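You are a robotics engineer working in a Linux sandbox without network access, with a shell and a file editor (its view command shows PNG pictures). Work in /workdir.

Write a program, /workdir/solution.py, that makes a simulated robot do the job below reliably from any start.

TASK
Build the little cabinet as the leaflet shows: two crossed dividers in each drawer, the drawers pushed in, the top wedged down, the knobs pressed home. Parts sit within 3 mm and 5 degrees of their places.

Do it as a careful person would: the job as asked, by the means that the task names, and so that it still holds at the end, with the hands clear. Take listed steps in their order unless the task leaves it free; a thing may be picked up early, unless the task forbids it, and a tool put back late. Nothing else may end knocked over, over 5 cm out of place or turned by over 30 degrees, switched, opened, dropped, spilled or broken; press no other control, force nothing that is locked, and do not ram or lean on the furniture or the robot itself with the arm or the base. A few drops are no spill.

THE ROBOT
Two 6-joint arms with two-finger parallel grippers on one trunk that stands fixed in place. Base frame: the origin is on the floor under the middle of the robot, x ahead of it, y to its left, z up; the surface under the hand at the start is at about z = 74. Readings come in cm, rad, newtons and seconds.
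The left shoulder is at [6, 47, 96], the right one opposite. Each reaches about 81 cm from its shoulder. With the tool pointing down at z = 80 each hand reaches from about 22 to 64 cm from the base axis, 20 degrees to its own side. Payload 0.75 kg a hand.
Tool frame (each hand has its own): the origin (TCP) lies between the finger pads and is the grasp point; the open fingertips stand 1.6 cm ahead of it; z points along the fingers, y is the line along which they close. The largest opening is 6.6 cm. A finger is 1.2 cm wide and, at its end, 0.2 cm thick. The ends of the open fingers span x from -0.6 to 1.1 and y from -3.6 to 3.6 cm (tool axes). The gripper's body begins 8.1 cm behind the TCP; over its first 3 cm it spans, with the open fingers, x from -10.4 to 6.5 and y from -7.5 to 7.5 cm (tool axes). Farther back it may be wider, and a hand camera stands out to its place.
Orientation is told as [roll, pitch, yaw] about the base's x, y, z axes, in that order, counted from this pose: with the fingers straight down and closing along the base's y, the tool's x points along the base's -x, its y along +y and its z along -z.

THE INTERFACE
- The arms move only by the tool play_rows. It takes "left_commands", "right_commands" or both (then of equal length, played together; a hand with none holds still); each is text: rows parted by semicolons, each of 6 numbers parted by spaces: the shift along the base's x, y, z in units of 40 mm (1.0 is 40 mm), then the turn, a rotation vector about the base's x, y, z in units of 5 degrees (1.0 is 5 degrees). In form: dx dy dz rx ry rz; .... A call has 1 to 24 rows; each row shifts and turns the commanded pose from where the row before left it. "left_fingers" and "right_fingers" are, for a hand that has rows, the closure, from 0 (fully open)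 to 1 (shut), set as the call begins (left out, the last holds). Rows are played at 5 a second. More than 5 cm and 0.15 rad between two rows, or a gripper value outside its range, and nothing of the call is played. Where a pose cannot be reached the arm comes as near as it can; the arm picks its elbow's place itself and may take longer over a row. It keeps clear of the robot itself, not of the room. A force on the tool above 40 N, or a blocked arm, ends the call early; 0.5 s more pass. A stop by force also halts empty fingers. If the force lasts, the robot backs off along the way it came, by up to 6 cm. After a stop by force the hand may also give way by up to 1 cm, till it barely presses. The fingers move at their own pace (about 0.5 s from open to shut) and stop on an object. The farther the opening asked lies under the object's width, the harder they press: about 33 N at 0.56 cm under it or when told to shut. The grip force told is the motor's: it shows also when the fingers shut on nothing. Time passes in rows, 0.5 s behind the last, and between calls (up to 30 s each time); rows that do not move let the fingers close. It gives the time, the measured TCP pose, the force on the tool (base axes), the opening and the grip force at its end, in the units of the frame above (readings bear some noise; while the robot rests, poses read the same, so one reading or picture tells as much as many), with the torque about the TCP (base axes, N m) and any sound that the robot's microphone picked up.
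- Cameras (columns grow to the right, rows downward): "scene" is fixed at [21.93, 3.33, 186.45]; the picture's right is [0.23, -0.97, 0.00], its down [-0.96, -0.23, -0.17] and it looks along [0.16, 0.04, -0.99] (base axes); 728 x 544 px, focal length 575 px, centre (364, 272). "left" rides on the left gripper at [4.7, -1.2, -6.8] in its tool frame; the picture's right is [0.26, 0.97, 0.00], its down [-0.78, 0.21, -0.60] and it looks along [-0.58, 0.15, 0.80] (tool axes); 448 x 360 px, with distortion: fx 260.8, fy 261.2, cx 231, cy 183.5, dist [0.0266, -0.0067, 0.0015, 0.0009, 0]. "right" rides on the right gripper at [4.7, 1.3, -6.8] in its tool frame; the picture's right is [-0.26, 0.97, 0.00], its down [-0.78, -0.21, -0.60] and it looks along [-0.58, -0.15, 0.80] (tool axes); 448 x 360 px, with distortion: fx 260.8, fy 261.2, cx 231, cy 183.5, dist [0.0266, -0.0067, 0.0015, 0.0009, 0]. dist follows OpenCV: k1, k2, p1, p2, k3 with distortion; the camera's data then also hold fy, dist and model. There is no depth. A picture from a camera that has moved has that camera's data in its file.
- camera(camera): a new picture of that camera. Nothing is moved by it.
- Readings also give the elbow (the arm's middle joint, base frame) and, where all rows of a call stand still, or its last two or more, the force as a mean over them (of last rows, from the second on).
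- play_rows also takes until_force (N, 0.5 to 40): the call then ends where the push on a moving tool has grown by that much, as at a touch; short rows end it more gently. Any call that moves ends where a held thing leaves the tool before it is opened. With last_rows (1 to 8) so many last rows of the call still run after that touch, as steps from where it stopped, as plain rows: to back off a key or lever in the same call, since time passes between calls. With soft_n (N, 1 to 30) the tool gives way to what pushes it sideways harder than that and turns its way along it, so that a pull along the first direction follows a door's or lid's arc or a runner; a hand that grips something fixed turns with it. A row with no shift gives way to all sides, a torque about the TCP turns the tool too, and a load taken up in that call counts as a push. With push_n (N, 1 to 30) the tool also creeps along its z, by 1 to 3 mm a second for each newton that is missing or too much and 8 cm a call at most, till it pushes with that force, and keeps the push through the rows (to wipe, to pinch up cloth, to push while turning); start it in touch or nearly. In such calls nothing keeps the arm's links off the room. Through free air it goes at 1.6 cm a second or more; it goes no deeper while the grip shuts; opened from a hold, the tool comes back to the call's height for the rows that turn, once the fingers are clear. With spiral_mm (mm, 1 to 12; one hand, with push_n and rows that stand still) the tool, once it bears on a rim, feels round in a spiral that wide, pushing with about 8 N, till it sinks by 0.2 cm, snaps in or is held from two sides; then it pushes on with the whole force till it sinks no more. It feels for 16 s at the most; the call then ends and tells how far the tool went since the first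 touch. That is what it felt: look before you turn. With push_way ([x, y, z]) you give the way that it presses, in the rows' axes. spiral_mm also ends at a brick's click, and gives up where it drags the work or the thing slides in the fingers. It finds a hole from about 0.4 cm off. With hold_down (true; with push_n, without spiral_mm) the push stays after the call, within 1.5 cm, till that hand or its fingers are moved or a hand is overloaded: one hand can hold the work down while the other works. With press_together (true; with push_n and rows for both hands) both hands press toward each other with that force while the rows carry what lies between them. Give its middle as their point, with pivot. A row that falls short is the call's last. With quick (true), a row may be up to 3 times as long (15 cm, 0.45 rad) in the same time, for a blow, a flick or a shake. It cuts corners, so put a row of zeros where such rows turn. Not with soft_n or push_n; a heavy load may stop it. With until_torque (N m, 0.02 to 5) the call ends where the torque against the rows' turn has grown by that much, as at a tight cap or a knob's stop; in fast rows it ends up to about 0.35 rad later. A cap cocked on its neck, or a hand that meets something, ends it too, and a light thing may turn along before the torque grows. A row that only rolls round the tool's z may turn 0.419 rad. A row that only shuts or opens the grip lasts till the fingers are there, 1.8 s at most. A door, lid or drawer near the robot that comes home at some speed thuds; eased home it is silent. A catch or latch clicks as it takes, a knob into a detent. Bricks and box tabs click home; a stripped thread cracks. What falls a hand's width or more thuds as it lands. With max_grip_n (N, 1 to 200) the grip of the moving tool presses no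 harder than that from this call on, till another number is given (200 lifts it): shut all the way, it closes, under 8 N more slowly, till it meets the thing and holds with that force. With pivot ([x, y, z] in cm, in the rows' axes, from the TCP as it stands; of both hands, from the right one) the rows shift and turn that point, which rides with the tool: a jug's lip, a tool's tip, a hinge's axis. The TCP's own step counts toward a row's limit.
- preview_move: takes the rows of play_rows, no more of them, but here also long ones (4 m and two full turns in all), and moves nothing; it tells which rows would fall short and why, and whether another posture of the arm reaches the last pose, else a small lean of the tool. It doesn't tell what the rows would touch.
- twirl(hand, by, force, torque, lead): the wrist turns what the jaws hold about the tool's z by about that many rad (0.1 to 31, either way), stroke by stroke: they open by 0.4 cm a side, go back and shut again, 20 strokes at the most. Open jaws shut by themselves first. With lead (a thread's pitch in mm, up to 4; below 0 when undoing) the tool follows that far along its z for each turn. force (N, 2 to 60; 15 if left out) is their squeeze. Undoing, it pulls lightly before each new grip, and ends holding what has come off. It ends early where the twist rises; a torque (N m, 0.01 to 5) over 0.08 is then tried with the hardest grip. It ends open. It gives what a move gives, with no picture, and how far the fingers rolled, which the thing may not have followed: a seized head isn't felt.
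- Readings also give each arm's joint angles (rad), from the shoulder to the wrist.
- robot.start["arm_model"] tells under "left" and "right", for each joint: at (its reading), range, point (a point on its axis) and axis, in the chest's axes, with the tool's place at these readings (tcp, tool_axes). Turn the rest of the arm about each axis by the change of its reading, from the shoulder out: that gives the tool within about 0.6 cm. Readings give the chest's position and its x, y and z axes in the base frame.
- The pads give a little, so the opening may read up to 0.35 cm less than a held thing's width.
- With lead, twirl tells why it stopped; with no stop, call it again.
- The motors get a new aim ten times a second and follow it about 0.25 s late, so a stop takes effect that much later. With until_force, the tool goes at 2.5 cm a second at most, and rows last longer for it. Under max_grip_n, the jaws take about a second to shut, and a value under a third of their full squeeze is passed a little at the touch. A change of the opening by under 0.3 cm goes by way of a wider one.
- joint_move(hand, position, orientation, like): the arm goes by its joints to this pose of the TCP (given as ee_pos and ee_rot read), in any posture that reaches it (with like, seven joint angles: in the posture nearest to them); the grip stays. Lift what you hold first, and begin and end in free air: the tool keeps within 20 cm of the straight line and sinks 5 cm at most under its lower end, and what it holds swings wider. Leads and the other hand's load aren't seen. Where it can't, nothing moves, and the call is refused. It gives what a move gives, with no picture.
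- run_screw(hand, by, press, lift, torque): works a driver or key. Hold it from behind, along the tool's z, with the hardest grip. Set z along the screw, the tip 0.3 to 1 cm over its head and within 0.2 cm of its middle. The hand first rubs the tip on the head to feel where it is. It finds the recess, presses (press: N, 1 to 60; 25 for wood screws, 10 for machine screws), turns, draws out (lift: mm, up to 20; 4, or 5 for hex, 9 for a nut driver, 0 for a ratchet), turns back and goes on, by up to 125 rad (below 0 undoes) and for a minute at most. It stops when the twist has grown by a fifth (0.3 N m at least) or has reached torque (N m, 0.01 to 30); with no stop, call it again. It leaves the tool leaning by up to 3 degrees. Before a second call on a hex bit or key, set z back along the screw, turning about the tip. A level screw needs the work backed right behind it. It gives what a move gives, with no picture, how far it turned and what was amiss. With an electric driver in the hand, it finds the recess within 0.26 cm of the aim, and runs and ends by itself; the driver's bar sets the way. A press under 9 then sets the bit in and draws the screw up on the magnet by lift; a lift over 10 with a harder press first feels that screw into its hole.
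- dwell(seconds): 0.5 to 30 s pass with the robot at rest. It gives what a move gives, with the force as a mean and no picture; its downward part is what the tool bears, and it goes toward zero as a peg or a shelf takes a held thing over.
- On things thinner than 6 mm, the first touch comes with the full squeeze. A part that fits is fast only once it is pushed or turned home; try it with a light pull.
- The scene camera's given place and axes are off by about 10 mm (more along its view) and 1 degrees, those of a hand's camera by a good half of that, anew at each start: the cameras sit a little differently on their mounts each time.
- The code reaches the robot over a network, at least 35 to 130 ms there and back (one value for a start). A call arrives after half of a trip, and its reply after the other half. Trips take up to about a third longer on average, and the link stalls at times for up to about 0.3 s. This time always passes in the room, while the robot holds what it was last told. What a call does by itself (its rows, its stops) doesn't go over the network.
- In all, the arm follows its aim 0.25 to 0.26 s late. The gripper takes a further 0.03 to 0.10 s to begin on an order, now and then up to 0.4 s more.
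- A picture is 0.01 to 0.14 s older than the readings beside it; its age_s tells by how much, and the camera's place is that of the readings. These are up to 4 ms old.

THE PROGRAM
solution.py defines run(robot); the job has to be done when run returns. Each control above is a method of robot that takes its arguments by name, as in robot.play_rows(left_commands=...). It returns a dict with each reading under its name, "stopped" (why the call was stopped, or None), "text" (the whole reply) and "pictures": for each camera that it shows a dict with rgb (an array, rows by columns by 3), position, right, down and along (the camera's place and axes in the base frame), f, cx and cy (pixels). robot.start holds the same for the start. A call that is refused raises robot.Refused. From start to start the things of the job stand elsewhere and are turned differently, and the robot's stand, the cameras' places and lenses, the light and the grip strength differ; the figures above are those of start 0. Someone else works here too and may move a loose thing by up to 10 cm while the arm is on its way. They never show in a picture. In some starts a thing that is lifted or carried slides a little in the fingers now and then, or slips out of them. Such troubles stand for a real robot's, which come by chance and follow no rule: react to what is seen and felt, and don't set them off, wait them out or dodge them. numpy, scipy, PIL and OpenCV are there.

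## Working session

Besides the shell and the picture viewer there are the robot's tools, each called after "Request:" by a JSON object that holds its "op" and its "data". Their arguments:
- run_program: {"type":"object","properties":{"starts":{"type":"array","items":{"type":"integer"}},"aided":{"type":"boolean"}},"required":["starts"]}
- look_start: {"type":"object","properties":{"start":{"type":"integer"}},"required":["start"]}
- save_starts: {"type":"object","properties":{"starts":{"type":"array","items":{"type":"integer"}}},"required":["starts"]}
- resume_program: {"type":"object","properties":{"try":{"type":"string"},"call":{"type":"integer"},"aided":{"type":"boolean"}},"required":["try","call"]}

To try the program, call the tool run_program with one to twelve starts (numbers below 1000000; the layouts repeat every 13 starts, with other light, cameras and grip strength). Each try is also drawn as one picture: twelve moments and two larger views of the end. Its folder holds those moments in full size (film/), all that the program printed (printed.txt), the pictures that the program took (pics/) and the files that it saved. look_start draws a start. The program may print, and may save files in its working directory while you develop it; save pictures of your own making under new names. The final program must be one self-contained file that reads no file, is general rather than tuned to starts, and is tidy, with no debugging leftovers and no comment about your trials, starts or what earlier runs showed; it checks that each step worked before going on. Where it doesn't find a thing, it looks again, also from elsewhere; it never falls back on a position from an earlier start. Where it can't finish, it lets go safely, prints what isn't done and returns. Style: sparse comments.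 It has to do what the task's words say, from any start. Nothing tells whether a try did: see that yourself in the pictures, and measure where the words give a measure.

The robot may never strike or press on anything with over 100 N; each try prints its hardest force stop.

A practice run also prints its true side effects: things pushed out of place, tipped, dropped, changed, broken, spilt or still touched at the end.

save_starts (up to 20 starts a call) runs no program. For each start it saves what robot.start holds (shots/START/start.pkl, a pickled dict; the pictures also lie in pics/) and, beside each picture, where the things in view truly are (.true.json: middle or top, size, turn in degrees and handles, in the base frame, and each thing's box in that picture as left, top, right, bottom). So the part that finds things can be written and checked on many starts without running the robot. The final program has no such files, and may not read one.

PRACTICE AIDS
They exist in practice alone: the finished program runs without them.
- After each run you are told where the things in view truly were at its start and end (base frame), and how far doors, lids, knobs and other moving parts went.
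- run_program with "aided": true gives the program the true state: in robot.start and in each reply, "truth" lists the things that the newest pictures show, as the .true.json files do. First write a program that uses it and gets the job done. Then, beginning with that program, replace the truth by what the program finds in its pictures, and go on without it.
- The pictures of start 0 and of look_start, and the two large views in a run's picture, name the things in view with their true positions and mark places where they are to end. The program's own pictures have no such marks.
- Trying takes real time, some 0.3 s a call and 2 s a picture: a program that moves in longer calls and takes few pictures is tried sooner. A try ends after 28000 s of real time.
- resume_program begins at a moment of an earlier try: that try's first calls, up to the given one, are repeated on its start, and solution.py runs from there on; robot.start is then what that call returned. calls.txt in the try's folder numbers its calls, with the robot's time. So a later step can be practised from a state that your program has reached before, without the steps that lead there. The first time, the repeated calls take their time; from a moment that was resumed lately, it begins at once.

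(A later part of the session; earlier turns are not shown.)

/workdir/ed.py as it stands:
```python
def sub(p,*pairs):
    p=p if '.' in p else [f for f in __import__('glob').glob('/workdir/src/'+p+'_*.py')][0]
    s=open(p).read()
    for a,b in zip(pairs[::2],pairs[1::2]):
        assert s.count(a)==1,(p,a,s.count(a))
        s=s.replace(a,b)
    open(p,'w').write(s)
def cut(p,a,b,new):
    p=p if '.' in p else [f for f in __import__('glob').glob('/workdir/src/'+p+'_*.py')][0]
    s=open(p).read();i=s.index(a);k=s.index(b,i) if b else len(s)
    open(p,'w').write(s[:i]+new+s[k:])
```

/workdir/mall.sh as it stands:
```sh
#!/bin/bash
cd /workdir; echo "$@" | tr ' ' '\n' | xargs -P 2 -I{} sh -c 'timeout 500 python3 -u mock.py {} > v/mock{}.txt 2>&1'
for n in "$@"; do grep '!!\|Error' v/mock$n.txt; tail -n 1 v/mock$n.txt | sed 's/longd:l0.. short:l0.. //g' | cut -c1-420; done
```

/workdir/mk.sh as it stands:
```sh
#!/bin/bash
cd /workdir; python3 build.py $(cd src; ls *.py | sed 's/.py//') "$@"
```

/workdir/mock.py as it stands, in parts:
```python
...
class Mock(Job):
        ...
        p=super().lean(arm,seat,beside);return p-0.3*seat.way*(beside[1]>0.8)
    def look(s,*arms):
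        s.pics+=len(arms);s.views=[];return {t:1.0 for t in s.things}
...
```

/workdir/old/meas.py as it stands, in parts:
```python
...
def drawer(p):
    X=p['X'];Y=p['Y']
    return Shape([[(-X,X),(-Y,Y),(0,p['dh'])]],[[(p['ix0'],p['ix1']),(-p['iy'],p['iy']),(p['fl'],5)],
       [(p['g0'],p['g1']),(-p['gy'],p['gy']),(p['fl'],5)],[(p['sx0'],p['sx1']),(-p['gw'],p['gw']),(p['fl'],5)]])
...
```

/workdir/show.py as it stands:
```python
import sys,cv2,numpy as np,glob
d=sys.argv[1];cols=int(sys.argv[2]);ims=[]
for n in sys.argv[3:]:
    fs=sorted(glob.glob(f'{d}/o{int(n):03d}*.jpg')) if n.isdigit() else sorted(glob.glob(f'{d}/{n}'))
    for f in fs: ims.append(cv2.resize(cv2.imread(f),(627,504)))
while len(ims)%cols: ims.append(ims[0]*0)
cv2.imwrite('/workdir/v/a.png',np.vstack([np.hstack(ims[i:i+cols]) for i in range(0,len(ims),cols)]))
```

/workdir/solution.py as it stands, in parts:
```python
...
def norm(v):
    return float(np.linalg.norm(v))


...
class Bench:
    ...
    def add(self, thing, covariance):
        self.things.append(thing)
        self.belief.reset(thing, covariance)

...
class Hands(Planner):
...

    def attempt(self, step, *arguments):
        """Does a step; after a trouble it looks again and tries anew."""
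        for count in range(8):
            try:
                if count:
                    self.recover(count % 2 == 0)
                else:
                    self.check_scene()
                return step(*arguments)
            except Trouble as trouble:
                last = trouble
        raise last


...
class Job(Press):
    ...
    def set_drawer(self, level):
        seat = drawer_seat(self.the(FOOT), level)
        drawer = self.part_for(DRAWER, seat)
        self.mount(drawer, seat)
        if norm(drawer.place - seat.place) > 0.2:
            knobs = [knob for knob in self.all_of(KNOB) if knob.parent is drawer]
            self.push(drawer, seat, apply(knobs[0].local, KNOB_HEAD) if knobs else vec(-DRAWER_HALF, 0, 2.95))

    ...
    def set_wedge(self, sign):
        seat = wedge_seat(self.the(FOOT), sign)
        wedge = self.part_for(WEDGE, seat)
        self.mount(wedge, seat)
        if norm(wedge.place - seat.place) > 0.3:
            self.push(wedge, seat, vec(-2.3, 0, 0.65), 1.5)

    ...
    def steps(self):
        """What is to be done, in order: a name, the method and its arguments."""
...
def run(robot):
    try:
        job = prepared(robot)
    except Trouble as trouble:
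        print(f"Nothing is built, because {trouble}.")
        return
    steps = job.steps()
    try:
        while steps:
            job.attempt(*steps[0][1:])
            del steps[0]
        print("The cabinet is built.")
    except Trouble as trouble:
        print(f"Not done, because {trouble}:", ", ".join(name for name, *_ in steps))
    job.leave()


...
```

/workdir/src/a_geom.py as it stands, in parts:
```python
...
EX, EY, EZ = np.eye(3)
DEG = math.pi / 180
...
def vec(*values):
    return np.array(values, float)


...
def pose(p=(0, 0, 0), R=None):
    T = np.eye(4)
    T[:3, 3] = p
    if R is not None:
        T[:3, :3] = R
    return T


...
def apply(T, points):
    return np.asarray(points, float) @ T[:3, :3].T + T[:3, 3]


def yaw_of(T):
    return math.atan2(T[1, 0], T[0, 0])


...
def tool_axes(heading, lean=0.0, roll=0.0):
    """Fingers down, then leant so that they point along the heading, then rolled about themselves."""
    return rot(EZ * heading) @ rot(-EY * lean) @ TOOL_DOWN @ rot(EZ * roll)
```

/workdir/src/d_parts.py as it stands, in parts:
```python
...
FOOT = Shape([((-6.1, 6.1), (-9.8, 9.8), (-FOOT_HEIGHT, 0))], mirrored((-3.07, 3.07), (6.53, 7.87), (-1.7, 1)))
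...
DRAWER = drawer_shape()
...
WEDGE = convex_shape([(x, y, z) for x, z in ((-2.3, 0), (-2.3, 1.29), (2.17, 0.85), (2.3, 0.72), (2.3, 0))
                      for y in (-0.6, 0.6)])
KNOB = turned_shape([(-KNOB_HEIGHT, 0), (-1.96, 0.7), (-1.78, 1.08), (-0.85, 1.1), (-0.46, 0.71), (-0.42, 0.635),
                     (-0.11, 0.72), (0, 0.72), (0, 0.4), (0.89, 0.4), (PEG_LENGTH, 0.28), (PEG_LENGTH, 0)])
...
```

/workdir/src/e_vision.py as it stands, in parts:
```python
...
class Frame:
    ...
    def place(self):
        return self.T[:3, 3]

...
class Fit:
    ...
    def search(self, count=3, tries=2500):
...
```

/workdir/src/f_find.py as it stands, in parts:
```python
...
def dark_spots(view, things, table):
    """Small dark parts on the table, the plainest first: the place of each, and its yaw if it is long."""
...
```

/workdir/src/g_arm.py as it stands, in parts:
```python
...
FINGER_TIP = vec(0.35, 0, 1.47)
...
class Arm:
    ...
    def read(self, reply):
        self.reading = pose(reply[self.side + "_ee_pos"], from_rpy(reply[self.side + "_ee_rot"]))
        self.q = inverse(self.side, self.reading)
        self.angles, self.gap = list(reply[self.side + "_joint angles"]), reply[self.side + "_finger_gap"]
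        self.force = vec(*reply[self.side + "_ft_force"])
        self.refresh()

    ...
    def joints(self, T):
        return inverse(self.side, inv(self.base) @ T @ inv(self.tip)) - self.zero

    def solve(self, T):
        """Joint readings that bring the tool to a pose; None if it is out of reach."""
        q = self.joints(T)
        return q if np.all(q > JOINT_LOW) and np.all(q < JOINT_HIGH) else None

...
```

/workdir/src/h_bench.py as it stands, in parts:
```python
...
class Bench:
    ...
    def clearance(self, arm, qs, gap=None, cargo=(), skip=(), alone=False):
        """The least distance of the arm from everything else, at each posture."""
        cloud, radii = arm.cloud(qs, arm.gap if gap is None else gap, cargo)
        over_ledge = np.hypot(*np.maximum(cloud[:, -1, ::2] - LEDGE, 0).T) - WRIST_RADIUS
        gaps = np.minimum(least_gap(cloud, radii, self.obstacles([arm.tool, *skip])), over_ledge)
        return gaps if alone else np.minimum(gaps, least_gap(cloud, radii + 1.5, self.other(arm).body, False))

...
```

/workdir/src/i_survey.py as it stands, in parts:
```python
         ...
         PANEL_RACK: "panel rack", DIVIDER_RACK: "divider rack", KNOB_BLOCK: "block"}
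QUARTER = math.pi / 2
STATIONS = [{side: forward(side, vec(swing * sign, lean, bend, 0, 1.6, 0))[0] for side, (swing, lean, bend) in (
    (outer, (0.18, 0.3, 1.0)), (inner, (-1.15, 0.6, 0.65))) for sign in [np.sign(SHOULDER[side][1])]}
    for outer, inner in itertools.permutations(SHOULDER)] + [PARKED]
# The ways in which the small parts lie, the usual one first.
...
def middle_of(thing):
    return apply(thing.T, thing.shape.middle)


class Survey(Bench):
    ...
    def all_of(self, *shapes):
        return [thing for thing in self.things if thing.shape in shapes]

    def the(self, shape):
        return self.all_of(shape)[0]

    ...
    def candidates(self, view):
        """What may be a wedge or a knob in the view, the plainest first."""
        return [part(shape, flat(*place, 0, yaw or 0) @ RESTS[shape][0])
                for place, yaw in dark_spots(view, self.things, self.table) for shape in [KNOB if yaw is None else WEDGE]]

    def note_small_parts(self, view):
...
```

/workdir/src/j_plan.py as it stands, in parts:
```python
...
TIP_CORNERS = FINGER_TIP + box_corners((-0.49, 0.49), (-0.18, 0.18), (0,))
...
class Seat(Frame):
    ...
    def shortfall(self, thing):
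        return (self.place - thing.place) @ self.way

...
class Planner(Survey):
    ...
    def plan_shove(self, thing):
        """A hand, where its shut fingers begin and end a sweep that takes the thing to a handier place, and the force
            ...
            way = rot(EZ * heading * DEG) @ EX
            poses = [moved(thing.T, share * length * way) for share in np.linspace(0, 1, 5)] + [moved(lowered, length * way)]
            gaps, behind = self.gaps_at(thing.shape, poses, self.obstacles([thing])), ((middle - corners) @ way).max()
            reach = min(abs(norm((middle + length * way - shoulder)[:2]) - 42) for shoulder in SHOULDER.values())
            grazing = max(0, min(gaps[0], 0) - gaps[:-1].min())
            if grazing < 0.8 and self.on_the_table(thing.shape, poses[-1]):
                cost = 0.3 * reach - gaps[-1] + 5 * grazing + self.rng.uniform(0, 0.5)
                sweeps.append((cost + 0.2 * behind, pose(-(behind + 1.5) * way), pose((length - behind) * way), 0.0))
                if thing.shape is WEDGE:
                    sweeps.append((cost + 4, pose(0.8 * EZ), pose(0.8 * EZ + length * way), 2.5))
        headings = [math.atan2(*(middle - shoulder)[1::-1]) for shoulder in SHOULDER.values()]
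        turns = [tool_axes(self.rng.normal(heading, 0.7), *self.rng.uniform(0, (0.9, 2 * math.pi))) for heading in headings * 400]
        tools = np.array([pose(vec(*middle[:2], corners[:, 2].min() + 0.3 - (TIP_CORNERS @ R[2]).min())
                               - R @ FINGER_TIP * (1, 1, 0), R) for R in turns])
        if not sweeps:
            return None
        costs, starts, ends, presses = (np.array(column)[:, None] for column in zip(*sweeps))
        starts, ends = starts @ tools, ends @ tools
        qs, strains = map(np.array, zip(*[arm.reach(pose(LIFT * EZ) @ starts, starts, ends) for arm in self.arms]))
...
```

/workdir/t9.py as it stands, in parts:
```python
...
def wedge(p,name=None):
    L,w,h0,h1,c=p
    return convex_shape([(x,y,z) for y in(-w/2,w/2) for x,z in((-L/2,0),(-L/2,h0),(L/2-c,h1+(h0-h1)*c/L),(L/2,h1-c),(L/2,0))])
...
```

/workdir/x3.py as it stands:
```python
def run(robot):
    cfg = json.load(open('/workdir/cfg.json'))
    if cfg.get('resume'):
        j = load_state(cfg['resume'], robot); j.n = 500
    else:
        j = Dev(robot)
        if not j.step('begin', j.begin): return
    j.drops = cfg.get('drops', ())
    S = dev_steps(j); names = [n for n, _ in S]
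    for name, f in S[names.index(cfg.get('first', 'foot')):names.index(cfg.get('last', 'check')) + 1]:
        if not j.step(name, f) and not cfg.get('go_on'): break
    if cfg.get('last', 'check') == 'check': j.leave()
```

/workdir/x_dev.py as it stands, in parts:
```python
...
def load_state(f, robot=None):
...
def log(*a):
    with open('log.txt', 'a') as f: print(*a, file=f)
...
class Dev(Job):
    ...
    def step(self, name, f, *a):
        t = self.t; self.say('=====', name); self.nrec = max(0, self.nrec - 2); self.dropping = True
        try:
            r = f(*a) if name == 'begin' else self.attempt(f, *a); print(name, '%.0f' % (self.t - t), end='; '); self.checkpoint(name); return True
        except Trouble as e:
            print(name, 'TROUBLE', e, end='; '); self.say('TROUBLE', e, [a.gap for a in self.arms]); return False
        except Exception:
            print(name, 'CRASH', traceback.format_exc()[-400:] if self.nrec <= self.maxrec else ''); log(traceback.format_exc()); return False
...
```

```bash
cd /workdir; cat > e94.py <<'E'
from ed import *
sub('i', '''                for place, yaw in dark_spots(view, self.things, self.table) for shape in [KNOB if yaw is None else WEDGE]]
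''', '''                for place, yaw in dark_spots(view, self.things, self.table) if WORK_WIDTH[0] < place[1] < WORK_WIDTH[1]
                for shape in [KNOB if yaw is None else WEDGE]]
''', '''QUARTER = math.pi / 2
''', '''QUARTER = math.pi / 2
# Farther to the sides the hands would come near the room's furniture.
WORK_WIDTH = (-64, 52)
''')
E
python3 e94.py; ./mk.sh x_dev.py x3.py; cat > t89.py <<'E'
exec(open('dev.py').read())
import glob,re
L=open('runs/045_start31/log.txt').read().split('\n')
i=[k for k,l in enumerate(L) if 'SHOVE' in l][1]
n=int(re.search(r'look (\d+)',[l for l in L[:i] if ' look ' in l][-1])[1])
j=load_state(f'runs/045_start31/k{n:03d}.pkl'); j.__class__=Job
w=[t for t in j.all_of(WEDGE) if t.parent is None][0]; print(n,middle_of(w),yaw_of(w.T)/DEG)
print([(t.name,t.place) for t in j.things+j.spots if t.parent is None],[(f.shape.low,f.shape.high) for f in j.fixtures])
oc=cheapest
def cheapest(b,s,tries=2000):
    print(b.shape,np.isfinite(b).sum(),[np.isfinite(b[a]).sum() for a in (0,1)],np.sort(b,None)[[0,100,1999]])
    r=oc(b,s,tries); print(r); t=time.time(); r=oc(b,s,20000); print(r,time.time()-t); return r
r=j.plan_shove(w); print(r and (r[0].side,apply(r[1],FINGER_TIP),apply(r[2],FINGER_TIP),r[1][:3,2],r[3]))
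for a in j.arms: print(a.zero,a.base[:3,3])
E
OMP_NUM_THREADS=1 python3 t89.py
```

```text
3226 lines
185 [64.29 -4.23 74.65] 33.02265641067137
[('foot', array([41.77,  9.4 , 76.2 ])), ('panel rack', array([ 51.23, -13.17,  74.  ])), ('divider rack', array([41.13, 44.31, 74.  ])), ('block', array([ 36.43, -30.39,  74.02])), ('wedge', array([64.29, -4.23, 74.  ])), ('wedge', array([63.75, -4.25, 74.  ])), ('knob', array([ 49.5, -24.5,  75. ])), ('knob', array([ 64.75, -20.75,  75.  ]))] [(array([-30., -70.,  60.]), array([ 18.,  70., 150.])), (array([64.75,  8.25, 74.  ]), array([ 98.75,  60.25, 104.  ]))]
(2, 94, 800) 398 [np.int64(0), np.int64(398)] [ 6.9  10.58   inf]
(None, inf)
(None, inf) 2.1317288875579834
None
[ 0.01  0.01 -0.   -0.02  0.06  0.03] [0.99 0.03 0.04]
[ 0.   -0.    0.    0.02 -0.05 -0.01] [-1.08 -0.36 -0.01]
```

```bash
cd /workdir; sed -i 's/^oc=cheapest/j.spots=[s for s in j.spots if s.shape is not WEDGE]\noc=cheapest/' t89.py; OMP_NUM_THREADS=1 python3 t89.py | tail -n 6
```

```text
(2, 94, 800) 398 [np.int64(0), np.int64(398)] [ 6.82 10.39   inf]
(None, inf)
(None, inf) 1.5751991271972656
None
[ 0.01  0.01 -0.   -0.02  0.06  0.03] [0.99 0.03 0.04]
[ 0.   -0.    0.    0.02 -0.05 -0.01] [-1.08 -0.36 -0.01]
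```

```bash
cd /workdir; cat >> t89.py <<'E'
R=j.right; m=middle_of(w)
for lean in (30,40,45,50,55,60,65,70):
    for hd in (20,36,50):
        best=None
        for roll in range(0,360,15):
            Rm=tool_axes(hd*DEG,lean*DEG,roll*DEG)
            T=pose(vec(*m[:2],75.1-(TIP_CORNERS@Rm[2]).min())-Rm@FINGER_TIP*(1,1,0),Rm); q=R.joints(T)
            ok=R.solve(T) is not None; c=j.clearance(R,[q],0,skip=[w],alone=True)[0]
            if best is None or (ok,c)>best[:2]: best=(ok,round(c,2),roll,q)
        print(lean,hd,*best)
E
OMP_NUM_THREADS=1 python3 t89.py | tail -n 24
```

```text
30 20 False 1.06 30 [ 0.67  1.41  0.19 -0.2   1.1   0.9 ]
30 36 False 1.16 330 [ 0.63  1.41  0.19 -0.01  1.07 -0.52]
30 50 False 1.17 330 [ 0.59  1.41  0.19  0.15  1.09 -0.85]
40 20 False 1.04 300 [ 0.69  1.34  0.4  -0.33  0.81 -0.54]
40 36 False 1.04 300 [ 0.63  1.26  0.57 -0.01  0.67 -1.04]
40 50 False 1.04 300 [ 0.57  1.3   0.49  0.29  0.75 -1.51]
45 20 False 0.07 0 [ 0.69  1.24  0.64 -0.49  0.6   0.67]
45 36 True 0.08 0 [ 0.62  1.19  0.74 -0.    0.47 -0.01]
45 50 False 0.18 315 [ 0.56  1.22  0.69  0.44  0.57 -1.4 ]
50 20 True -0.55 45 [ 0.7   1.19  0.79 -0.74  0.46  1.71]
50 36 True -0.76 0 [ 0.62  1.16  0.86  0.    0.3  -0.01]
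50 50 True -0.2 315 [ 0.56  1.18  0.82  0.69  0.43 -1.65]
55 20 True -1.02 30 [ 0.71  1.18  0.88 -1.12  0.38  1.82]
55 36 False -1.02 30 [0.62 1.14 0.96 0.06 0.13 0.45]
55 50 True -1.01 60 [ 0.54  1.17  0.89  1.08  0.35 -0.22]
60 20 True -1.05 330 [ 0.72  1.18  0.94 -1.56  0.37  1.22]
60 36 False -1.05 330 [0.63 1.14 1.03 3.08 0.12 2.67]
60 50 True -1.05 330 [ 0.54  1.16  0.97  1.61  0.34 -2.31]
65 20 True -1.23 0 [ 0.72  1.18  0.99 -1.96  0.41  2.14]
65 36 False -1.22 0 [ 0.62  1.15  1.07  3.1   0.26 -3.11]
65 50 True -1.23 0 [ 0.54  1.17  1.01  2.02  0.39 -2.19]
70 20 False -1.93 0 [ 0.73  1.2   1.01 -2.22  0.5   2.4 ]
70 36 False -1.93 0 [ 0.62  1.17  1.1   3.11  0.4  -3.12]
70 50 True -1.93 0 [ 0.53  1.19  1.03  2.27  0.48 -2.45]
```

```bash
cd /workdir; cat > e95.py <<'E'
from ed import *
sub('j', '''                if thing.shape is WEDGE:
                    sweeps.append((cost + 4, pose(0.8 * EZ), pose(0.8 * EZ + length * way), 2.5))
''', '''                for end in (-1.4, 1.4) * (thing.shape is WEDGE):
                    on_top = end * thing.T[:3, 0] + 0.8 * EZ
                    sweeps.append((cost + 4 - end * thing.T[:3, 0] @ way, pose(on_top), pose(on_top + length * way), 2.5))
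''')
E
python3 e95.py; ./mk.sh x_dev.py x3.py; sed -i '/^R=j.right/,$d' t89.py; OMP_NUM_THREADS=1 python3 t89.py | tail -n 6; sed -i 's/    def look(s,\*arms):/    def search_about(s,site): pass\n    def look(s,*arms):/' mock.py; time ./mall.sh 1 5
```

```text
3227 lines
(2, 141, 800) 1219 [np.int64(0), np.int64(1219)] [6.82 8.64  inf]
((np.int64(1), np.int64(112), np.int64(777)), 8.754942697580969)
((np.int64(1), np.int64(112), np.int64(777)), 8.754942697580969) 0.626392126083374
('right', array([63.11, -4.99, 75.22]), array([ 64.85, -14.84,  75.22]), array([ 0.47,  0.43, -0.77]), np.float64(2.5))
[ 0.01  0.01 -0.   -0.02  0.06  0.03] [0.99 0.03 0.04]
[ 0.   -0.    0.    0.02 -0.05 -0.01] [-1.08 -0.36 -0.01]
1 site [45.  2.] -10 sim 940 cpu 92 foot:r1.5 lefts:r1.3 right:r0.6 back:r2.4 drawe:l0.8 longd:l1.5 short:l1.7 drawe:l2.9 pushd:l1.0 drawe:l2.0 pushd:l0.7 drawe:l2.1 pushd:l0.8 top:r0.8 wedge:r1.8 wedge:l1.9 pushw:l1.4 wedge:r2.2 pushw:r1.3 knob:r2.7 pusht:l4.9 F:r16.9 pushk:l0.9 pusht:r4.4 F:l24.9 knob:r2.1 pusht:l5.9 F:r16.2 pushk:l0.8 pusht:r4.3 F:l24.9 knob:r2.6 pusht:l6.0 F:r16.1 pushk:l0.8 pusht:r6.4 F:l25.0
5 site [45.  8.] 0 sim 964 cpu 82 wedge:l2.3 foot:l1.2 lefts:l1.7 right:r0.7 back:r2.2 back:l1.1 drawe:l2.9 pushd:l1.0 drawe:l2.0 pushd:l0.7 drawe:l2.0 pushd:l0.7 top:l1.1 wedge:l1.7 pushw:l1.3 wedge:r9.5 wedge:r1.8 pushw:r1.4 knob:r3.0 pusht:l3.9 F:r16.0 pushk:l1.0 pusht:r6.4 F:l23.9 knob:r2.8 pusht:l0.7 F:r15.9 pushk:l0.8 pusht:r6.6 F:l23.9 knob:r2.4 pusht:l4.6 F:r15.8 pushk:l0.8 pusht:r7.0 F:l23.9
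real	1m33.208s
user	2m51.426s
sys	0m1.413s
```

```bash
cd /workdir; cp solution.py sol_dev_1340.py; (./mall.sh 4 9 12 2 7 10 > v/mall.txt 2>&1 &) ; ls runs/045_start52/film | head -30 | tr '\n' ' '; ls runs/045_start52/pics | tail -n 4; ls runs/045_start52 | grep -v '^k[0-9]\|^o[0-9]\|^cp_' ; tail -c 600 runs/045_start52/printed.txt; awk '/===== drawer0/,/===== drawer1/' runs/045_start52/log.txt | tail -n 8 | cut -c1-160;  awk '/===== check/,0' runs/045_start52/log.txt | cut -c1-200; cat dev.py | head -40
```

```text
00_0s.png 01_52s.png 02_157s.png 03_236s.png 04_351s.png 05_509s.png 06_684s.png 07_793s.png 08_910s.png 09_1060s.png 10_1356s.png 11_1489s.png 971_left.json
971_left.png
973_left.json
973_left.png
calls.txt
film
film.png
log.txt
pics
printed.txt
solution.py
begin 97; foot 76; sideL 38; sideR 42; back 98; div0l 44; div0s 40; div1l 73; div1s 43; div2l 30; div2s 34; drawer0 73; drawer1 64; drawer2 61; top 50; wedge1 130; wedge-1 66; knob0 69; knob1 158; knob2 155; check 37;   660 c422     lag 6.50/9.9 beside [0.  0.9 1.4] deg [-0.1  0.   0. ] F [-2.4  3.1 -0.8] 
  661 c423     lag 5.47/9.9 beside [0.  1.2 1.1] deg [-0.1  0.  -0.1] F [-3.7  3.5  0.4] 
  662 c424     lag 4.37/9.9 beside [0.  0.8 1.4] deg [-0.1  0.2 -0. ] F [-2.6  3.   0.4] 
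  666 c428   look 123L 0.3s drawer 0.74(1.5) foot 0.80(0.5) right_si 0.96(0.5) back 0.62(0.5) short_di 0.87(1.5) long_div 0.86(1.5)
  666 c428  FACE drawer left cost 1.12 tip [-5.09  0.    2.53] z [ 0.87  0.   -0.5 ] x [-0.5  -0.   -0.87] strength 30
  678 c431   look 124L 0.3s foot 0.80(0.8) short_di 0.52(0.8)
  688 c440   look 125L 0.3s drawer 0.94(3.3) foot 0.81(1.9) right_si 0.66(1.7)
  688 c440  ===== drawer1
 1442 c911  ===== check
 1442 c912   look 231S 0.1s 
 1456 c916   look 232L 0.1s knob 0.49(0.3) knob 0.77(0.8)
 1456 c916   look 233L 0.3s knob 0.49(0.0)
 1460 c918   look 234L 0.3s short_di 0.39(0.1)
 1460 c918   look 235L 0.7s drawer 0.74(1.4) long_div 0.74(1.4) short_di 0.40(1.2) knob 0.78(1.3)
 1463 c920   look 236L 0.2s 
 1463 c920   look 237L 0.5s drawer 0.94(1.6) knob 0.97(1.5)
 1474 c923   look 238L 0.1s 
 1474 c923   look 239L 0.2s wedge 0.66(1.0)
 1479 c925   look 240L 0.1s 
 1479 c925   look 241L 0.2s 
import pickle,json,glob,sys,os,time
import numpy as np
np.set_printoptions(precision=3,suppress=True,linewidth=170)
for _f in sorted(glob.glob('/workdir/src/*.py')):
    exec(compile(open(_f).read(),_f,'exec'))
def loadpic(f):
    f=f.replace('.png','')
    p=json.load(open(f+'.json'));p['rgb']=cv2.imread(f+'.png')[:,:,::-1].copy();return p
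def start(s): return pickle.load(open(f'/workdir/shots/{s}/start.pkl','rb'))
def truth(s):
    seen={}
    for c in ['scene','left','right']:
        for t in json.load(open(f'/workdir/shots/{s}/pics/000_{c}.true.json'))['things']: seen[(t['name'],tuple(t['centre']))]=t
    return [seen[k] for k in sorted(seen)]
def draw(v,shown,things=None,sc=1.4,step=4,col=(255,0,0)):
    im=cv2.resize(np.ascontiguousarray(v.rgb[:,:,::-1]),None,fx=sc,fy=sc,interpolation=cv2.INTER_CUBIC)
    o=Outline(v,shown,shown if things is None else things,(),step)
    for p in (o.pixels+0.5)*sc-0.5: cv2.circle(im,(int(p[0]*16),int(p[1]*16)),10,col,-1,cv2.LINE_AA,4)
    return im[::-1,::-1].copy() if v.size[0]<500 else im
def grid(ims,cols,out='/workdir/v/a.png'):
    ims=list(ims)
    while len(ims)%cols: ims.append(ims[0]*0)
    cv2.imwrite(out,np.vstack([np.hstack(ims[i:i+cols]) for i in range(0,len(ims),cols)]))
def label(im,t):
    cv2.putText(im,str(t),(5,18),0,0.5,(0,255,255),1);return im
def true_world(s):
    W=[];tr=truth(s)
    for t in tr:
        x,y,z=t['centre'];a=(t['yaw']+90)*DEG;n=t['name']
        if n=='cabinet foot': W.append(Frame(flat(x,y,76.2,a),None,FOOT,'foot'))
        if n=='cabinet top': W.append(Frame(flat(x,y,74,a),None,TOP,'top'))
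        if n=='drawer box': W.append(Frame(flat(x,y,74,a),None,DRAWER,'drawer'))
        if n=='cabinet back':
            R=Frame(flat(x,y+6.2,74),None,PANEL_RACK,'rack');W.append(R)
            W+=[Frame(pose((0,6,2.2)),R,SIDES[1],'sideL'),Frame(pose((0,-1,2.2)),R,SIDES[-1],'sideR'),Frame(pose((0,-6.0,0.55),rot(EX*0.037)@rot(EZ*-math.pi/2)),R,BACK,'back')]
    x,y,z=[t for t in tr if t['name']=='long divider'][0]['centre']
    R=Frame(flat(x+11.22,y,74),None,DIVIDER_RACK,'drack');W.append(R)
    W+=[Frame(pose((-11.22+4.5*i,0,0.6)),R,(LONG_DIVIDER,SHORT_DIVIDER)[i%2],'div') for i in range(6)]
    return W
def scatter(x,y,title='',w=300,h=220,c=None,yl=None,line=False):
```

```bash
cd /workdir; cat > t90.py <<'E'
exec(open('dev.py').read())
import glob
for d in sorted(glob.glob('runs/045_*')):
    out=[]
    for nm in ('knob2','check'):
        f=glob.glob(d+f'/cp_*_{nm}.pkl')
        if not f: continue
        j=load_state(f[0]); F=j.the(FOOT)
        D=sorted([t for t in j.all_of(DRAWER,WEDGE) if t.seat],key=lambda t:t.place[2])
        out.append(' '.join('%s%.1f'%(t.name[0],10*t.seat.shortfall(t)) for t in D))
    print(d[5:],' | '.join(out))
E
OMP_NUM_THREADS=1 python3 t90.py; python3 show.py runs/045_start52 3 232 235 237
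```

```text
045_start103 d-0.4 d-1.2 d-1.4 w-0.9 w-0.7 | d-0.5 d-1.1 d-1.3 w-0.4 w-0.9
045_start112 d-1.2 d-1.1 d-1.1 w-0.6 w-0.4 | d-1.3 d-2.6 d-1.4 w-0.7 w0.0
045_start31 
045_start40 d-1.1 d-1.4 d-1.1 w-1.0 w-0.8 | d-1.0 d-1.3 d-1.2 w0.0 w0.3
045_start42 d-2.1 d-1.3 d-1.8 w-0.5 w-0.5 | d-1.5 d-2.0 d-1.8 w-0.6 w-1.4
045_start45 d-0.8 d-0.8 d-1.2 w-2.0 w-2.2 | d-0.9 d-0.9 d-1.1 w-0.8 w-0.6
045_start52 d1.1 d-1.1 d-1.2 w-0.9 w-0.3 | d1.0 d-1.1 d-1.3 w-0.2 w-0.9
045_start54 d-1.2 d-1.1 d-1.0 w-1.2 w-0.6 | d-1.4 d-1.3 d-1.4 w-1.0 w-0.6
045_start56 
045_start59 d-1.6 d-1.7 d-1.1 w-1.0 w-0.4 | d-1.7 d-1.3 d-1.1 w-0.8 w-1.5
045_start61 
045_start62 d-1.0 d-0.8 d-0.5 w-0.7 w-0.4 | d-1.0 d-0.8 d-1.2 w0.7 w-0.3
```

View /workdir/v/a.png

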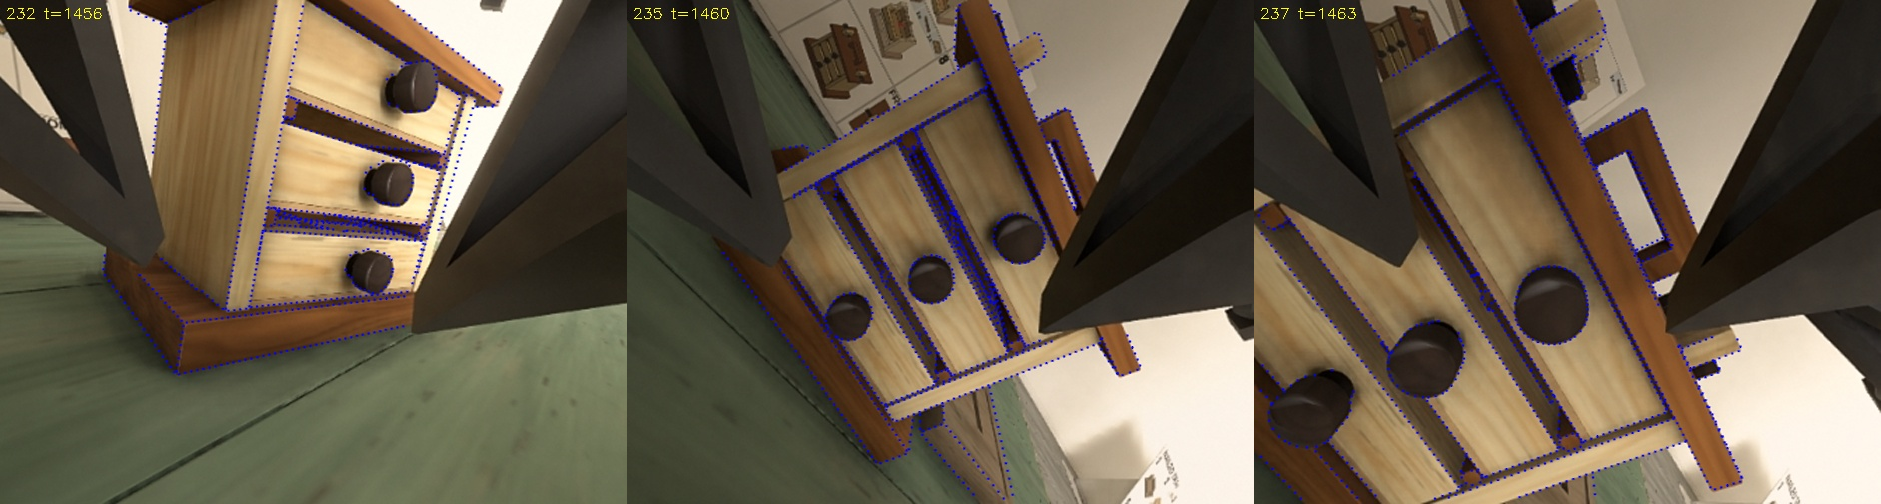

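```bash
cd /workdir; cat > e96.py <<'E'
from ed import *
sub('m', '''        if norm(drawer.place - seat.place) > 0.2:
''', '''        if seat.shortfall(drawer) > 0.12:
''', '''        if norm(wedge.place - seat.place) > 0.3:
''', '''        if seat.shortfall(wedge) > 0.2:
''')
sub('k', '''    def attempt(self, step, *arguments):
''', '''    def attempt(self, name, step, *arguments):
''', '''                last = trouble
        raise last
''', '''                print(f"{name}: {trouble}")
                last = trouble
        raise last
''')
sub('n', 'job.attempt(*steps[0][1:])', 'job.attempt(*steps[0])')
E
python3 e96.py; sed -i 's/self.attempt(f, \*a)/self.attempt(name, f, *a)/' x_dev.py; grep -n "attempt" mock.py; ./mk.sh; awk 'length>120{print FILENAME":"FNR": "length}' src/*.py | wc -l;  awk 'length>125{print FILENAME":"FNR": "$0}' src/*.py; python3 - <<'E'
import ast,re,collections
s=open('/workdir/solution.py').read(); t=ast.parse(s)
names=set()
for n in ast.walk(t):
    if isinstance(n,(ast.FunctionDef,ast.ClassDef)): names.add(n.name)
    if isinstance(n,ast.Name) and isinstance(n.ctx,ast.Store): names.add(n.id)
    if isinstance(n,ast.Attribute) and isinstance(n.ctx,ast.Store): names.add(n.attr)
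    if isinstance(n,ast.arg): names.add(n.arg)
    if isinstance(n,ast.alias): names.add(n.asname or n.name)
print([n for n in names if len(re.findall(r'\b'+n+r'\b',s))<2])
E
head -30 solution.py; cat build.py
```

```text
3022 lines
52
src/d_parts.py:84:                      box_corners((-10.4, -3), (-2.4, 2.4), (-15.5, -8.1)), box_corners((1.9, 6.5), (-2.6, 2.6), (-10, -6.4))])
src/f_find.py:128:     bare = cv2.erode(np.uint8(redness(view.image) < np.percentile(redness(image)[table & shown], 35) + 0.04), np.ones((5, 5)))
src/f_find.py:196:                 self.edge_merit(view, own, *flock) / scale for view, own, scale in zip(self.views, maps, self.scales)), *flock)
src/f_find.py:205:             spin, shift = self.rng.normal(0, blur, (2, len(parents), 3)) * (self.rng.uniform(size=(2, len(parents), 3)) < 0.5)
src/f_find.py:242:             results += [self.polished(moved(T @ flip, *self.rng.normal(0, 0.02 * count, (2, 3)) * [[1], [0.6]], apply(T, middle)))
src/h_bench.py:282:         if np.any(np.array(qs) < JOINT_LOW - 0.15) or np.any(np.array(qs) > np.minimum(JOINT_HIGH, JOINT_ENDS[1] - 0.04) + 0.08):
src/i_survey.py:118:                 if share < limit and thing.parent is None and thing.shape not in (*RESTS, *BOARDS) and thing not in self.lost]
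src/i_survey.py:175:             if arm.held is None and self.observe(arm, [spot], point, 15, lambda along: abs(along @ across) - 4 * abs(along[2] + 0.75)):
src/i_survey.py:186:         """Searches about a point for a large part that may lie in any way; gives the seat that it has dropped into, if any."""
src/i_survey.py:187:         known, seats = [other for other in self.things if other.root is not thing], list(filter(None, (thing.home, thing.seat)))
src/i_survey.py:193:                                            ([thing], 9, lambda along: 2 * abs(along @ thing.T[:3, thinnest]) - along @ side / 2)):
src/i_survey.py:194:             if self.observe(arm, subjects, middle_of(thing) if subjects else point, distance + 1.6 * thing.shape.radius, liking):
src/i_survey.py:245:                    for scale, extra in ((1, 0), (1.4, 0.5), (2, 1.5)) for q, camera in self.vantages(arm, point, scale * distance)]
src/j_plan.py:179:         ends, hover = np.array([seat.short_by(short) for short in seat.shorts]) @ tools, seat.short_by(seat.depth + HOVER) @ tools
src/j_plan.py:262:         easiest = self.plan(thing, Placings(grips, (0.0,), np.tile([[grip.cost] for grip in grips], (2, 1, 1)), lambda *_: 0.0))
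src/j_plan.py:277:         """A seat in the rack for a fallen divider, upright or else on end, with its cost and its plan; None if there is none."""
src/j_plan.py:312:         turns = [tool_axes(self.rng.normal(heading, 0.7), *self.rng.uniform(0, (0.9, 2 * math.pi))) for heading in headings * 400]
src/k_hands.py:429:                                              or thing.shape in RESTS and self.relocate(thing, HANDY, lambda: 5 * toppled(thing)))
['on_level']
import collections
import contextlib
import functools
import itertools
import math

import cv2
import numpy as np
from scipy.sparse.csgraph import dijkstra
from scipy.spatial import ConvexHull
from scipy.spatial.transform import Rotation

# Lengths are in cm and angles in rad. A pose is a 4 x 4 matrix.

EX, EY, EZ = np.eye(3)
DEG = math.pi / 180
TOOL_DOWN = np.diag([-1.0, 1.0, -1.0])


def vec(*values):
    return np.array(values, float)


def unit(v):
    return v / np.linalg.norm(v)


def norm(v):
    return float(np.linalg.norm(v))

import sys
files=sys.argv[1:]
out='\n\n'.join(open(f if f.endswith('.py') else f'/workdir/src/{f}.py').read().strip('\n')+'\n' for f in files)
open('/workdir/solution.py','w').write(out)
compile(out,'solution.py','exec')
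print(len(out.splitlines()),'lines')
```

```bash
cd /workdir; grep -n "def rays" -B1 -A14 src/e_vision.py; grep -n "rays" src/*.py x_dev.py; awk 'length>120{print FILENAME":"FNR":"$0}' src/*.py | sed 's/^src\///'; sed -n '195,196p' src/f_find.py; which black yapf autopep8; grep -n "#" src/*.py | cut -c1-150; cat v/mall.txt
```

```text
108-
109:    def rays(self, pixels):
110-        K = np.array([[self.focal[0], 0, self.centre[0]], [0, self.focal[1], self.centre[1]], [0, 0, 1]])
111-        plain = cv2.undistortPoints(np.asarray(pixels, float).reshape(-1, 1, 2), K, self.dist).reshape(-1, 2)
112-        return np.column_stack([plain, np.ones(len(plain))]) @ self.frame.T[:3, :3].T
113-
114-    def on_level(self, pixels, z):
115-        eye, rays = self.frame.place, self.rays(pixels)
116-        return eye + rays * ((z - eye[2]) / np.minimum(rays[:, 2], -1e-3))[:, None]
117-
118-    def sees(self, points, things, margin=0.12):
119-        T = self.frame.T
120-        local = apply(inv(T), points)
121-        pixels = self.lens(local)
122-        seen = (local[:, 2] > 3.3) & np.all((pixels > 3) & (pixels < self.size - 4), 1)
123-        for group, grow in ((self.blockers, margin), (things, -0.006)):
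src/e_vision.py:109:    def rays(self, pixels):
src/e_vision.py:115:        eye, rays = self.frame.place, self.rays(pixels)
src/e_vision.py:116:        return eye + rays * ((z - eye[2]) / np.minimum(rays[:, 2], -1e-3))[:, None]
src/f_find.py:35:            rays = apply(thing.T, piece) - eye
src/f_find.py:36:            paint(mask, eye + rays * ((z - eye[2]) / np.minimum(rays[:, 2], -0.5))[:, None])
src/g_arm.py:68:        """For arrays of poses that follow one another: the runs of joint readings, and the strain of each run."""
src/g_arm.py:69:        qs = self.joints(np.stack(np.broadcast_arrays(*poses), -3))
b_kin.py:26:    bend = np.arccos(np.clip((x * x + y * y + z * z - UPPER_ARM ** 2 - FOREARM ** 2) / (2 * UPPER_ARM * FOREARM), -1, 1))
d_parts.py:75:               (slot[0, 3] + vec(-0.38, 0.38), vec(-1, 1) * (shape.high[1] + 0.15), (0.6, 2)) for slot, shape in SLOTS])}
d_parts.py:83:PALM = Shape(pieces=[box_corners((-3.3, 1.9), (-7.5, 7.5), (-10.5, -7.6)), box_corners((-3.6, 1.6), (-3, 3), (-22, -10)),
d_parts.py:84:                     box_corners((-10.4, -3), (-2.4, 2.4), (-15.5, -8.1)), box_corners((1.9, 6.5), (-2.6, 2.6), (-10, -6.4))])
e_vision.py:238:        hit = (np.clip((strength - 1.5) / 5, 0, 1) * np.exp(-0.5 * ((offsets - (J @ twist)[:, None]) / 0.7) ** 2)).max(1)
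f_find.py:128:    bare = cv2.erode(np.uint8(redness(view.image) < np.percentile(redness(image)[table & shown], 35) + 0.04), np.ones((5, 5)))
f_find.py:164:        places = self.point + rng.standard_t(2, (count, 3)).clip(-8, 8) * (2 + 0.3 * shape.radius) - turns @ shape.middle
f_find.py:196:                self.edge_merit(view, own, *flock) / scale for view, own, scale in zip(self.views, maps, self.scales)), *flock)
f_find.py:205:            spin, shift = self.rng.normal(0, blur, (2, len(parents), 3)) * (self.rng.uniform(size=(2, len(parents), 3)) < 0.5)
f_find.py:230:        Fit(self.views, [thing], self.things + [thing], [thing], spread_about(pose(seat.lead), 0.15, 0.06)).search(3, 1500)
f_find.py:242:            results += [self.polished(moved(T @ flip, *self.rng.normal(0, 0.02 * count, (2, 3)) * [[1], [0.6]], apply(T, middle)))
g_arm.py:100:        for mass, place, last in ((1.19, points[2], 1), (1.05, apply(T, (-1.2, 0, -10.2)), 5), (self.load, T[:3, 3], 5)):
h_bench.py:193:                yield kept([arm.solve(moved(T, way)) for T in poses for way in self.rng.normal(5 * EZ, 4, (count // 2, 3))]
h_bench.py:194:                           + list(self.rng.normal(mixed - vec(0, 0.35, 0, 0, 0, 0), vec(0.35, 0.3, 0.3, 0.2, 0.3, 0.2))))
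h_bench.py:282:        if np.any(np.array(qs) < JOINT_LOW - 0.15) or np.any(np.array(qs) > np.minimum(JOINT_HIGH, JOINT_ENDS[1] - 0.04) + 0.08):
i_survey.py:118:                if share < limit and thing.parent is None and thing.shape not in (*RESTS, *BOARDS) and thing not in self.lost]
i_survey.py:123:        return all([self.find_again(self.views[0], thing, matches[thing]) > 0.55 for thing in self.astray(matches, 0.7)])
i_survey.py:158:                    fit = Fit([view], [thing], self.things + [thing], [thing], lying(thing.T, 0.6, 0.15, 0.05, 0.015), 2.5)
i_survey.py:175:            if arm.held is None and self.observe(arm, [spot], point, 15, lambda along: abs(along @ across) - 4 * abs(along[2] + 0.75)):
i_survey.py:186:        """Searches about a point for a large part that may lie in any way; gives the seat that it has dropped into, if any."""
i_survey.py:187:        known, seats = [other for other in self.things if other.root is not thing], list(filter(None, (thing.home, thing.seat)))
i_survey.py:193:                                           ([thing], 9, lambda along: 2 * abs(along @ thing.T[:3, thinnest]) - along @ side / 2)):
i_survey.py:194:            if self.observe(arm, subjects, middle_of(thing) if subjects else point, distance + 1.6 * thing.shape.radius, liking):
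i_survey.py:244:        options = [(0.5 * strain(q[None]) + 0.02 * rows_between(arm.q, q) - liking(camera[:3, 2]) + extra, q, camera[:3, 3])
i_survey.py:245:                   for scale, extra in ((1, 0), (1.4, 0.5), (2, 1.5)) for q, camera in self.vantages(arm, point, scale * distance)]
j_plan.py:5:# A hand cannot roll a wedge by a quarter turn so near the table; it sets it on an edge, and it falls the rest of the way.
j_plan.py:34:    return (fan([(0, -y, 2.4), (0, y, 2.4)], EX, 0.6, 50) + fan([(0, -y, 0.6), (0, y, 0.6)], EX, 0.6, 50, cost=1, down=EZ)
j_plan.py:35:            + [grip for end in (-1, 1) for grip in fan([(0, end * (half - 0.5), 1.5)], EX, 0.6, 40, cost=1, down=-end * EY)
j_plan.py:68:    BACK: Kind(0.065, [grip for y in (0, -1.5, 1.5, -3, 3) for grip in fan([(0, y, 12.1)], EX, 0.6, 70, cost=0.1 * y * y)],
j_plan.py:179:        ends, hover = np.array([seat.short_by(short) for short in seat.shorts]) @ tools, seat.short_by(seat.depth + HOVER) @ tools
j_plan.py:188:            cost = self.room_at(arm, thing, seat.short_by(seat.shorts[s], seat.entry), run[:2], grips[g].parting, not only)
j_plan.py:219:        qs, strains = map(np.array, zip(*[arm.reach(seat.short_by(0.5) @ tools, thing.T @ pose(-1.5 * seat.own_way) @ tools,
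j_plan.py:228:            return cost + 0.01 * rows_between(arm.q, run[1]) + 0.3 * max(0, norm(force) - arm.strength(run[2], unit(force)))
j_plan.py:260:        """A free place about a point and the plan that puts the thing there; `onward` tells the cost of going on from it."""
j_plan.py:262:        easiest = self.plan(thing, Placings(grips, (0.0,), np.tile([[grip.cost] for grip in grips], (2, 1, 1)), lambda *_: 0.0))
j_plan.py:277:        """A seat in the rack for a fallen divider, upright or else on end, with its cost and its plan; None if there is none."""
j_plan.py:289:                            onward = 0 if seat is upright else 5 + self.cost_of(divider, self.placings(divider, upright))
j_plan.py:301:            poses = [moved(thing.T, share * length * way) for share in np.linspace(0, 1, 5)] + [moved(lowered, length * way)]
j_plan.py:310:                    sweeps.append((cost + 4 - end * thing.T[:3, 0] @ way, pose(on_top), pose(on_top + length * way), 2.5))
j_plan.py:312:        turns = [tool_axes(self.rng.normal(heading, 0.7), *self.rng.uniform(0, (0.9, 2 * math.pi))) for heading in headings * 400]
k_hands.py:8:    """A thing's pose in the hand, keeping of its departure from the grip only the sliding and turning along the pads."""
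k_hands.py:40:        """Looks, and widens the search till those of the things that should be in view are found, with what bears them."""
k_hands.py:182:        """Where the hand cannot make up for how a small part has turned in the fingers, the table is to turn it back."""
k_hands.py:188:        """How far the held thing's hindmost leading point is short of its seat, and how far the thing is beside its way."""
k_hands.py:202:        if not self.observe(self.other(arm), [arm.held, seat.parent], point, liking=lambda along: -2 * abs(along @ own)):
k_hands.py:219:        """Moves the held thing from just before its seat to so deep into it, allowing for how it drifted aside before."""
k_hands.py:429:                                             or thing.shape in RESTS and self.relocate(thing, HANDY, lambda: 5 * toppled(thing)))
l_press.py:60:        self.follow(arm, [arm.joints(self.carrying(arm, seat.short_by(seat.depth - 0.3, beside)))] * 4, force=4 * seat.way)
m_job.py:14:    return Seat(flat(CROSSING_X, 0, DRAWER_FLOOR, QUARTER * (shape is SHORT_DIVIDER)), drawer, DRAWER_HEIGHT - DRAWER_FLOOR,
m_job.py:29:    return Seat(flat(0, sign * (SIDE_Y + 0.3), SIDE_HEIGHT + TOP_THICKNESS, -sign * QUARTER), foot, 2.6, [(2.3, 0, 0.4)], EX,
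m_job.py:34:    return Seat(pose((-DRAWER_HALF, 0, HOLE_HEIGHT)), drawer, PEG_LENGTH, [PEG_LENGTH * EX], EX, wobble=0.06, tight=True)
m_job.py:234:                + [(f"{name} knob", self.set_knob, k) for k, name in enumerate(levels)] + [("last check", self.look_over)])
            merits, turns, places = map(np.concatenate, zip(*[(self.body_merit(*flock) + sum(
                self.edge_merit(view, own, *flock) / scale for view, own, scale in zip(self.views, maps, self.scales)), *flock)
src/a_geom.py:13:# Lengths are in cm and angles in rad. A pose is a 4 x 4 matrix.
src/d_parts.py:1:# The kit. Every part's axes are those of the finished cabinet: x from front to back, y to the left, z up.
src/d_parts.py:88:# The x and z of the stand's front edge, from which the robot keeps its wrists.
src/g_arm.py:5:# How far a joint stays off its command: per N m of the arm's weight, per N m of a push, and by its friction (rad).
src/g_arm.py:8:# Doubt about the joints' zeros, the shoulder's pose and the fingers' pose on the wrist.
src/h_bench.py:97:    # Looking
src/h_bench.py:144:    # Keeping clear
src/h_bench.py:197:    # Moving
src/i_survey.py:5:# Farther to the sides the hands would come near the room's furniture.
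src/i_survey.py:10:# The ways in which the small parts lie, the usual one first.
src/j_plan.py:5:# A hand cannot roll a wedge by a quarter turn so near the table; it sets it on an edge, and it falls the rest of the way.
src/j_plan.py:132:# By hand, grip and shortfall: a lower bound of the cost, and a function that tells the rest.
src/l_press.py:80:        # A peg that has gone in must not be pulled at, whatever ends the pressing.which: no black in (/usr/local/sbin:/usr/local/bin:/usr/sbin:/usr/bin:/sbin:/bin)
which: no yapf in (/usr/local/sbin:/usr/local/bin:/usr/sbin:/usr/bin:/sbin:/bin)
which: no autopep8 in (/usr/local/sbin:/usr/local/bin:/usr/sbin:/usr/bin:/sbin:/bin)
```

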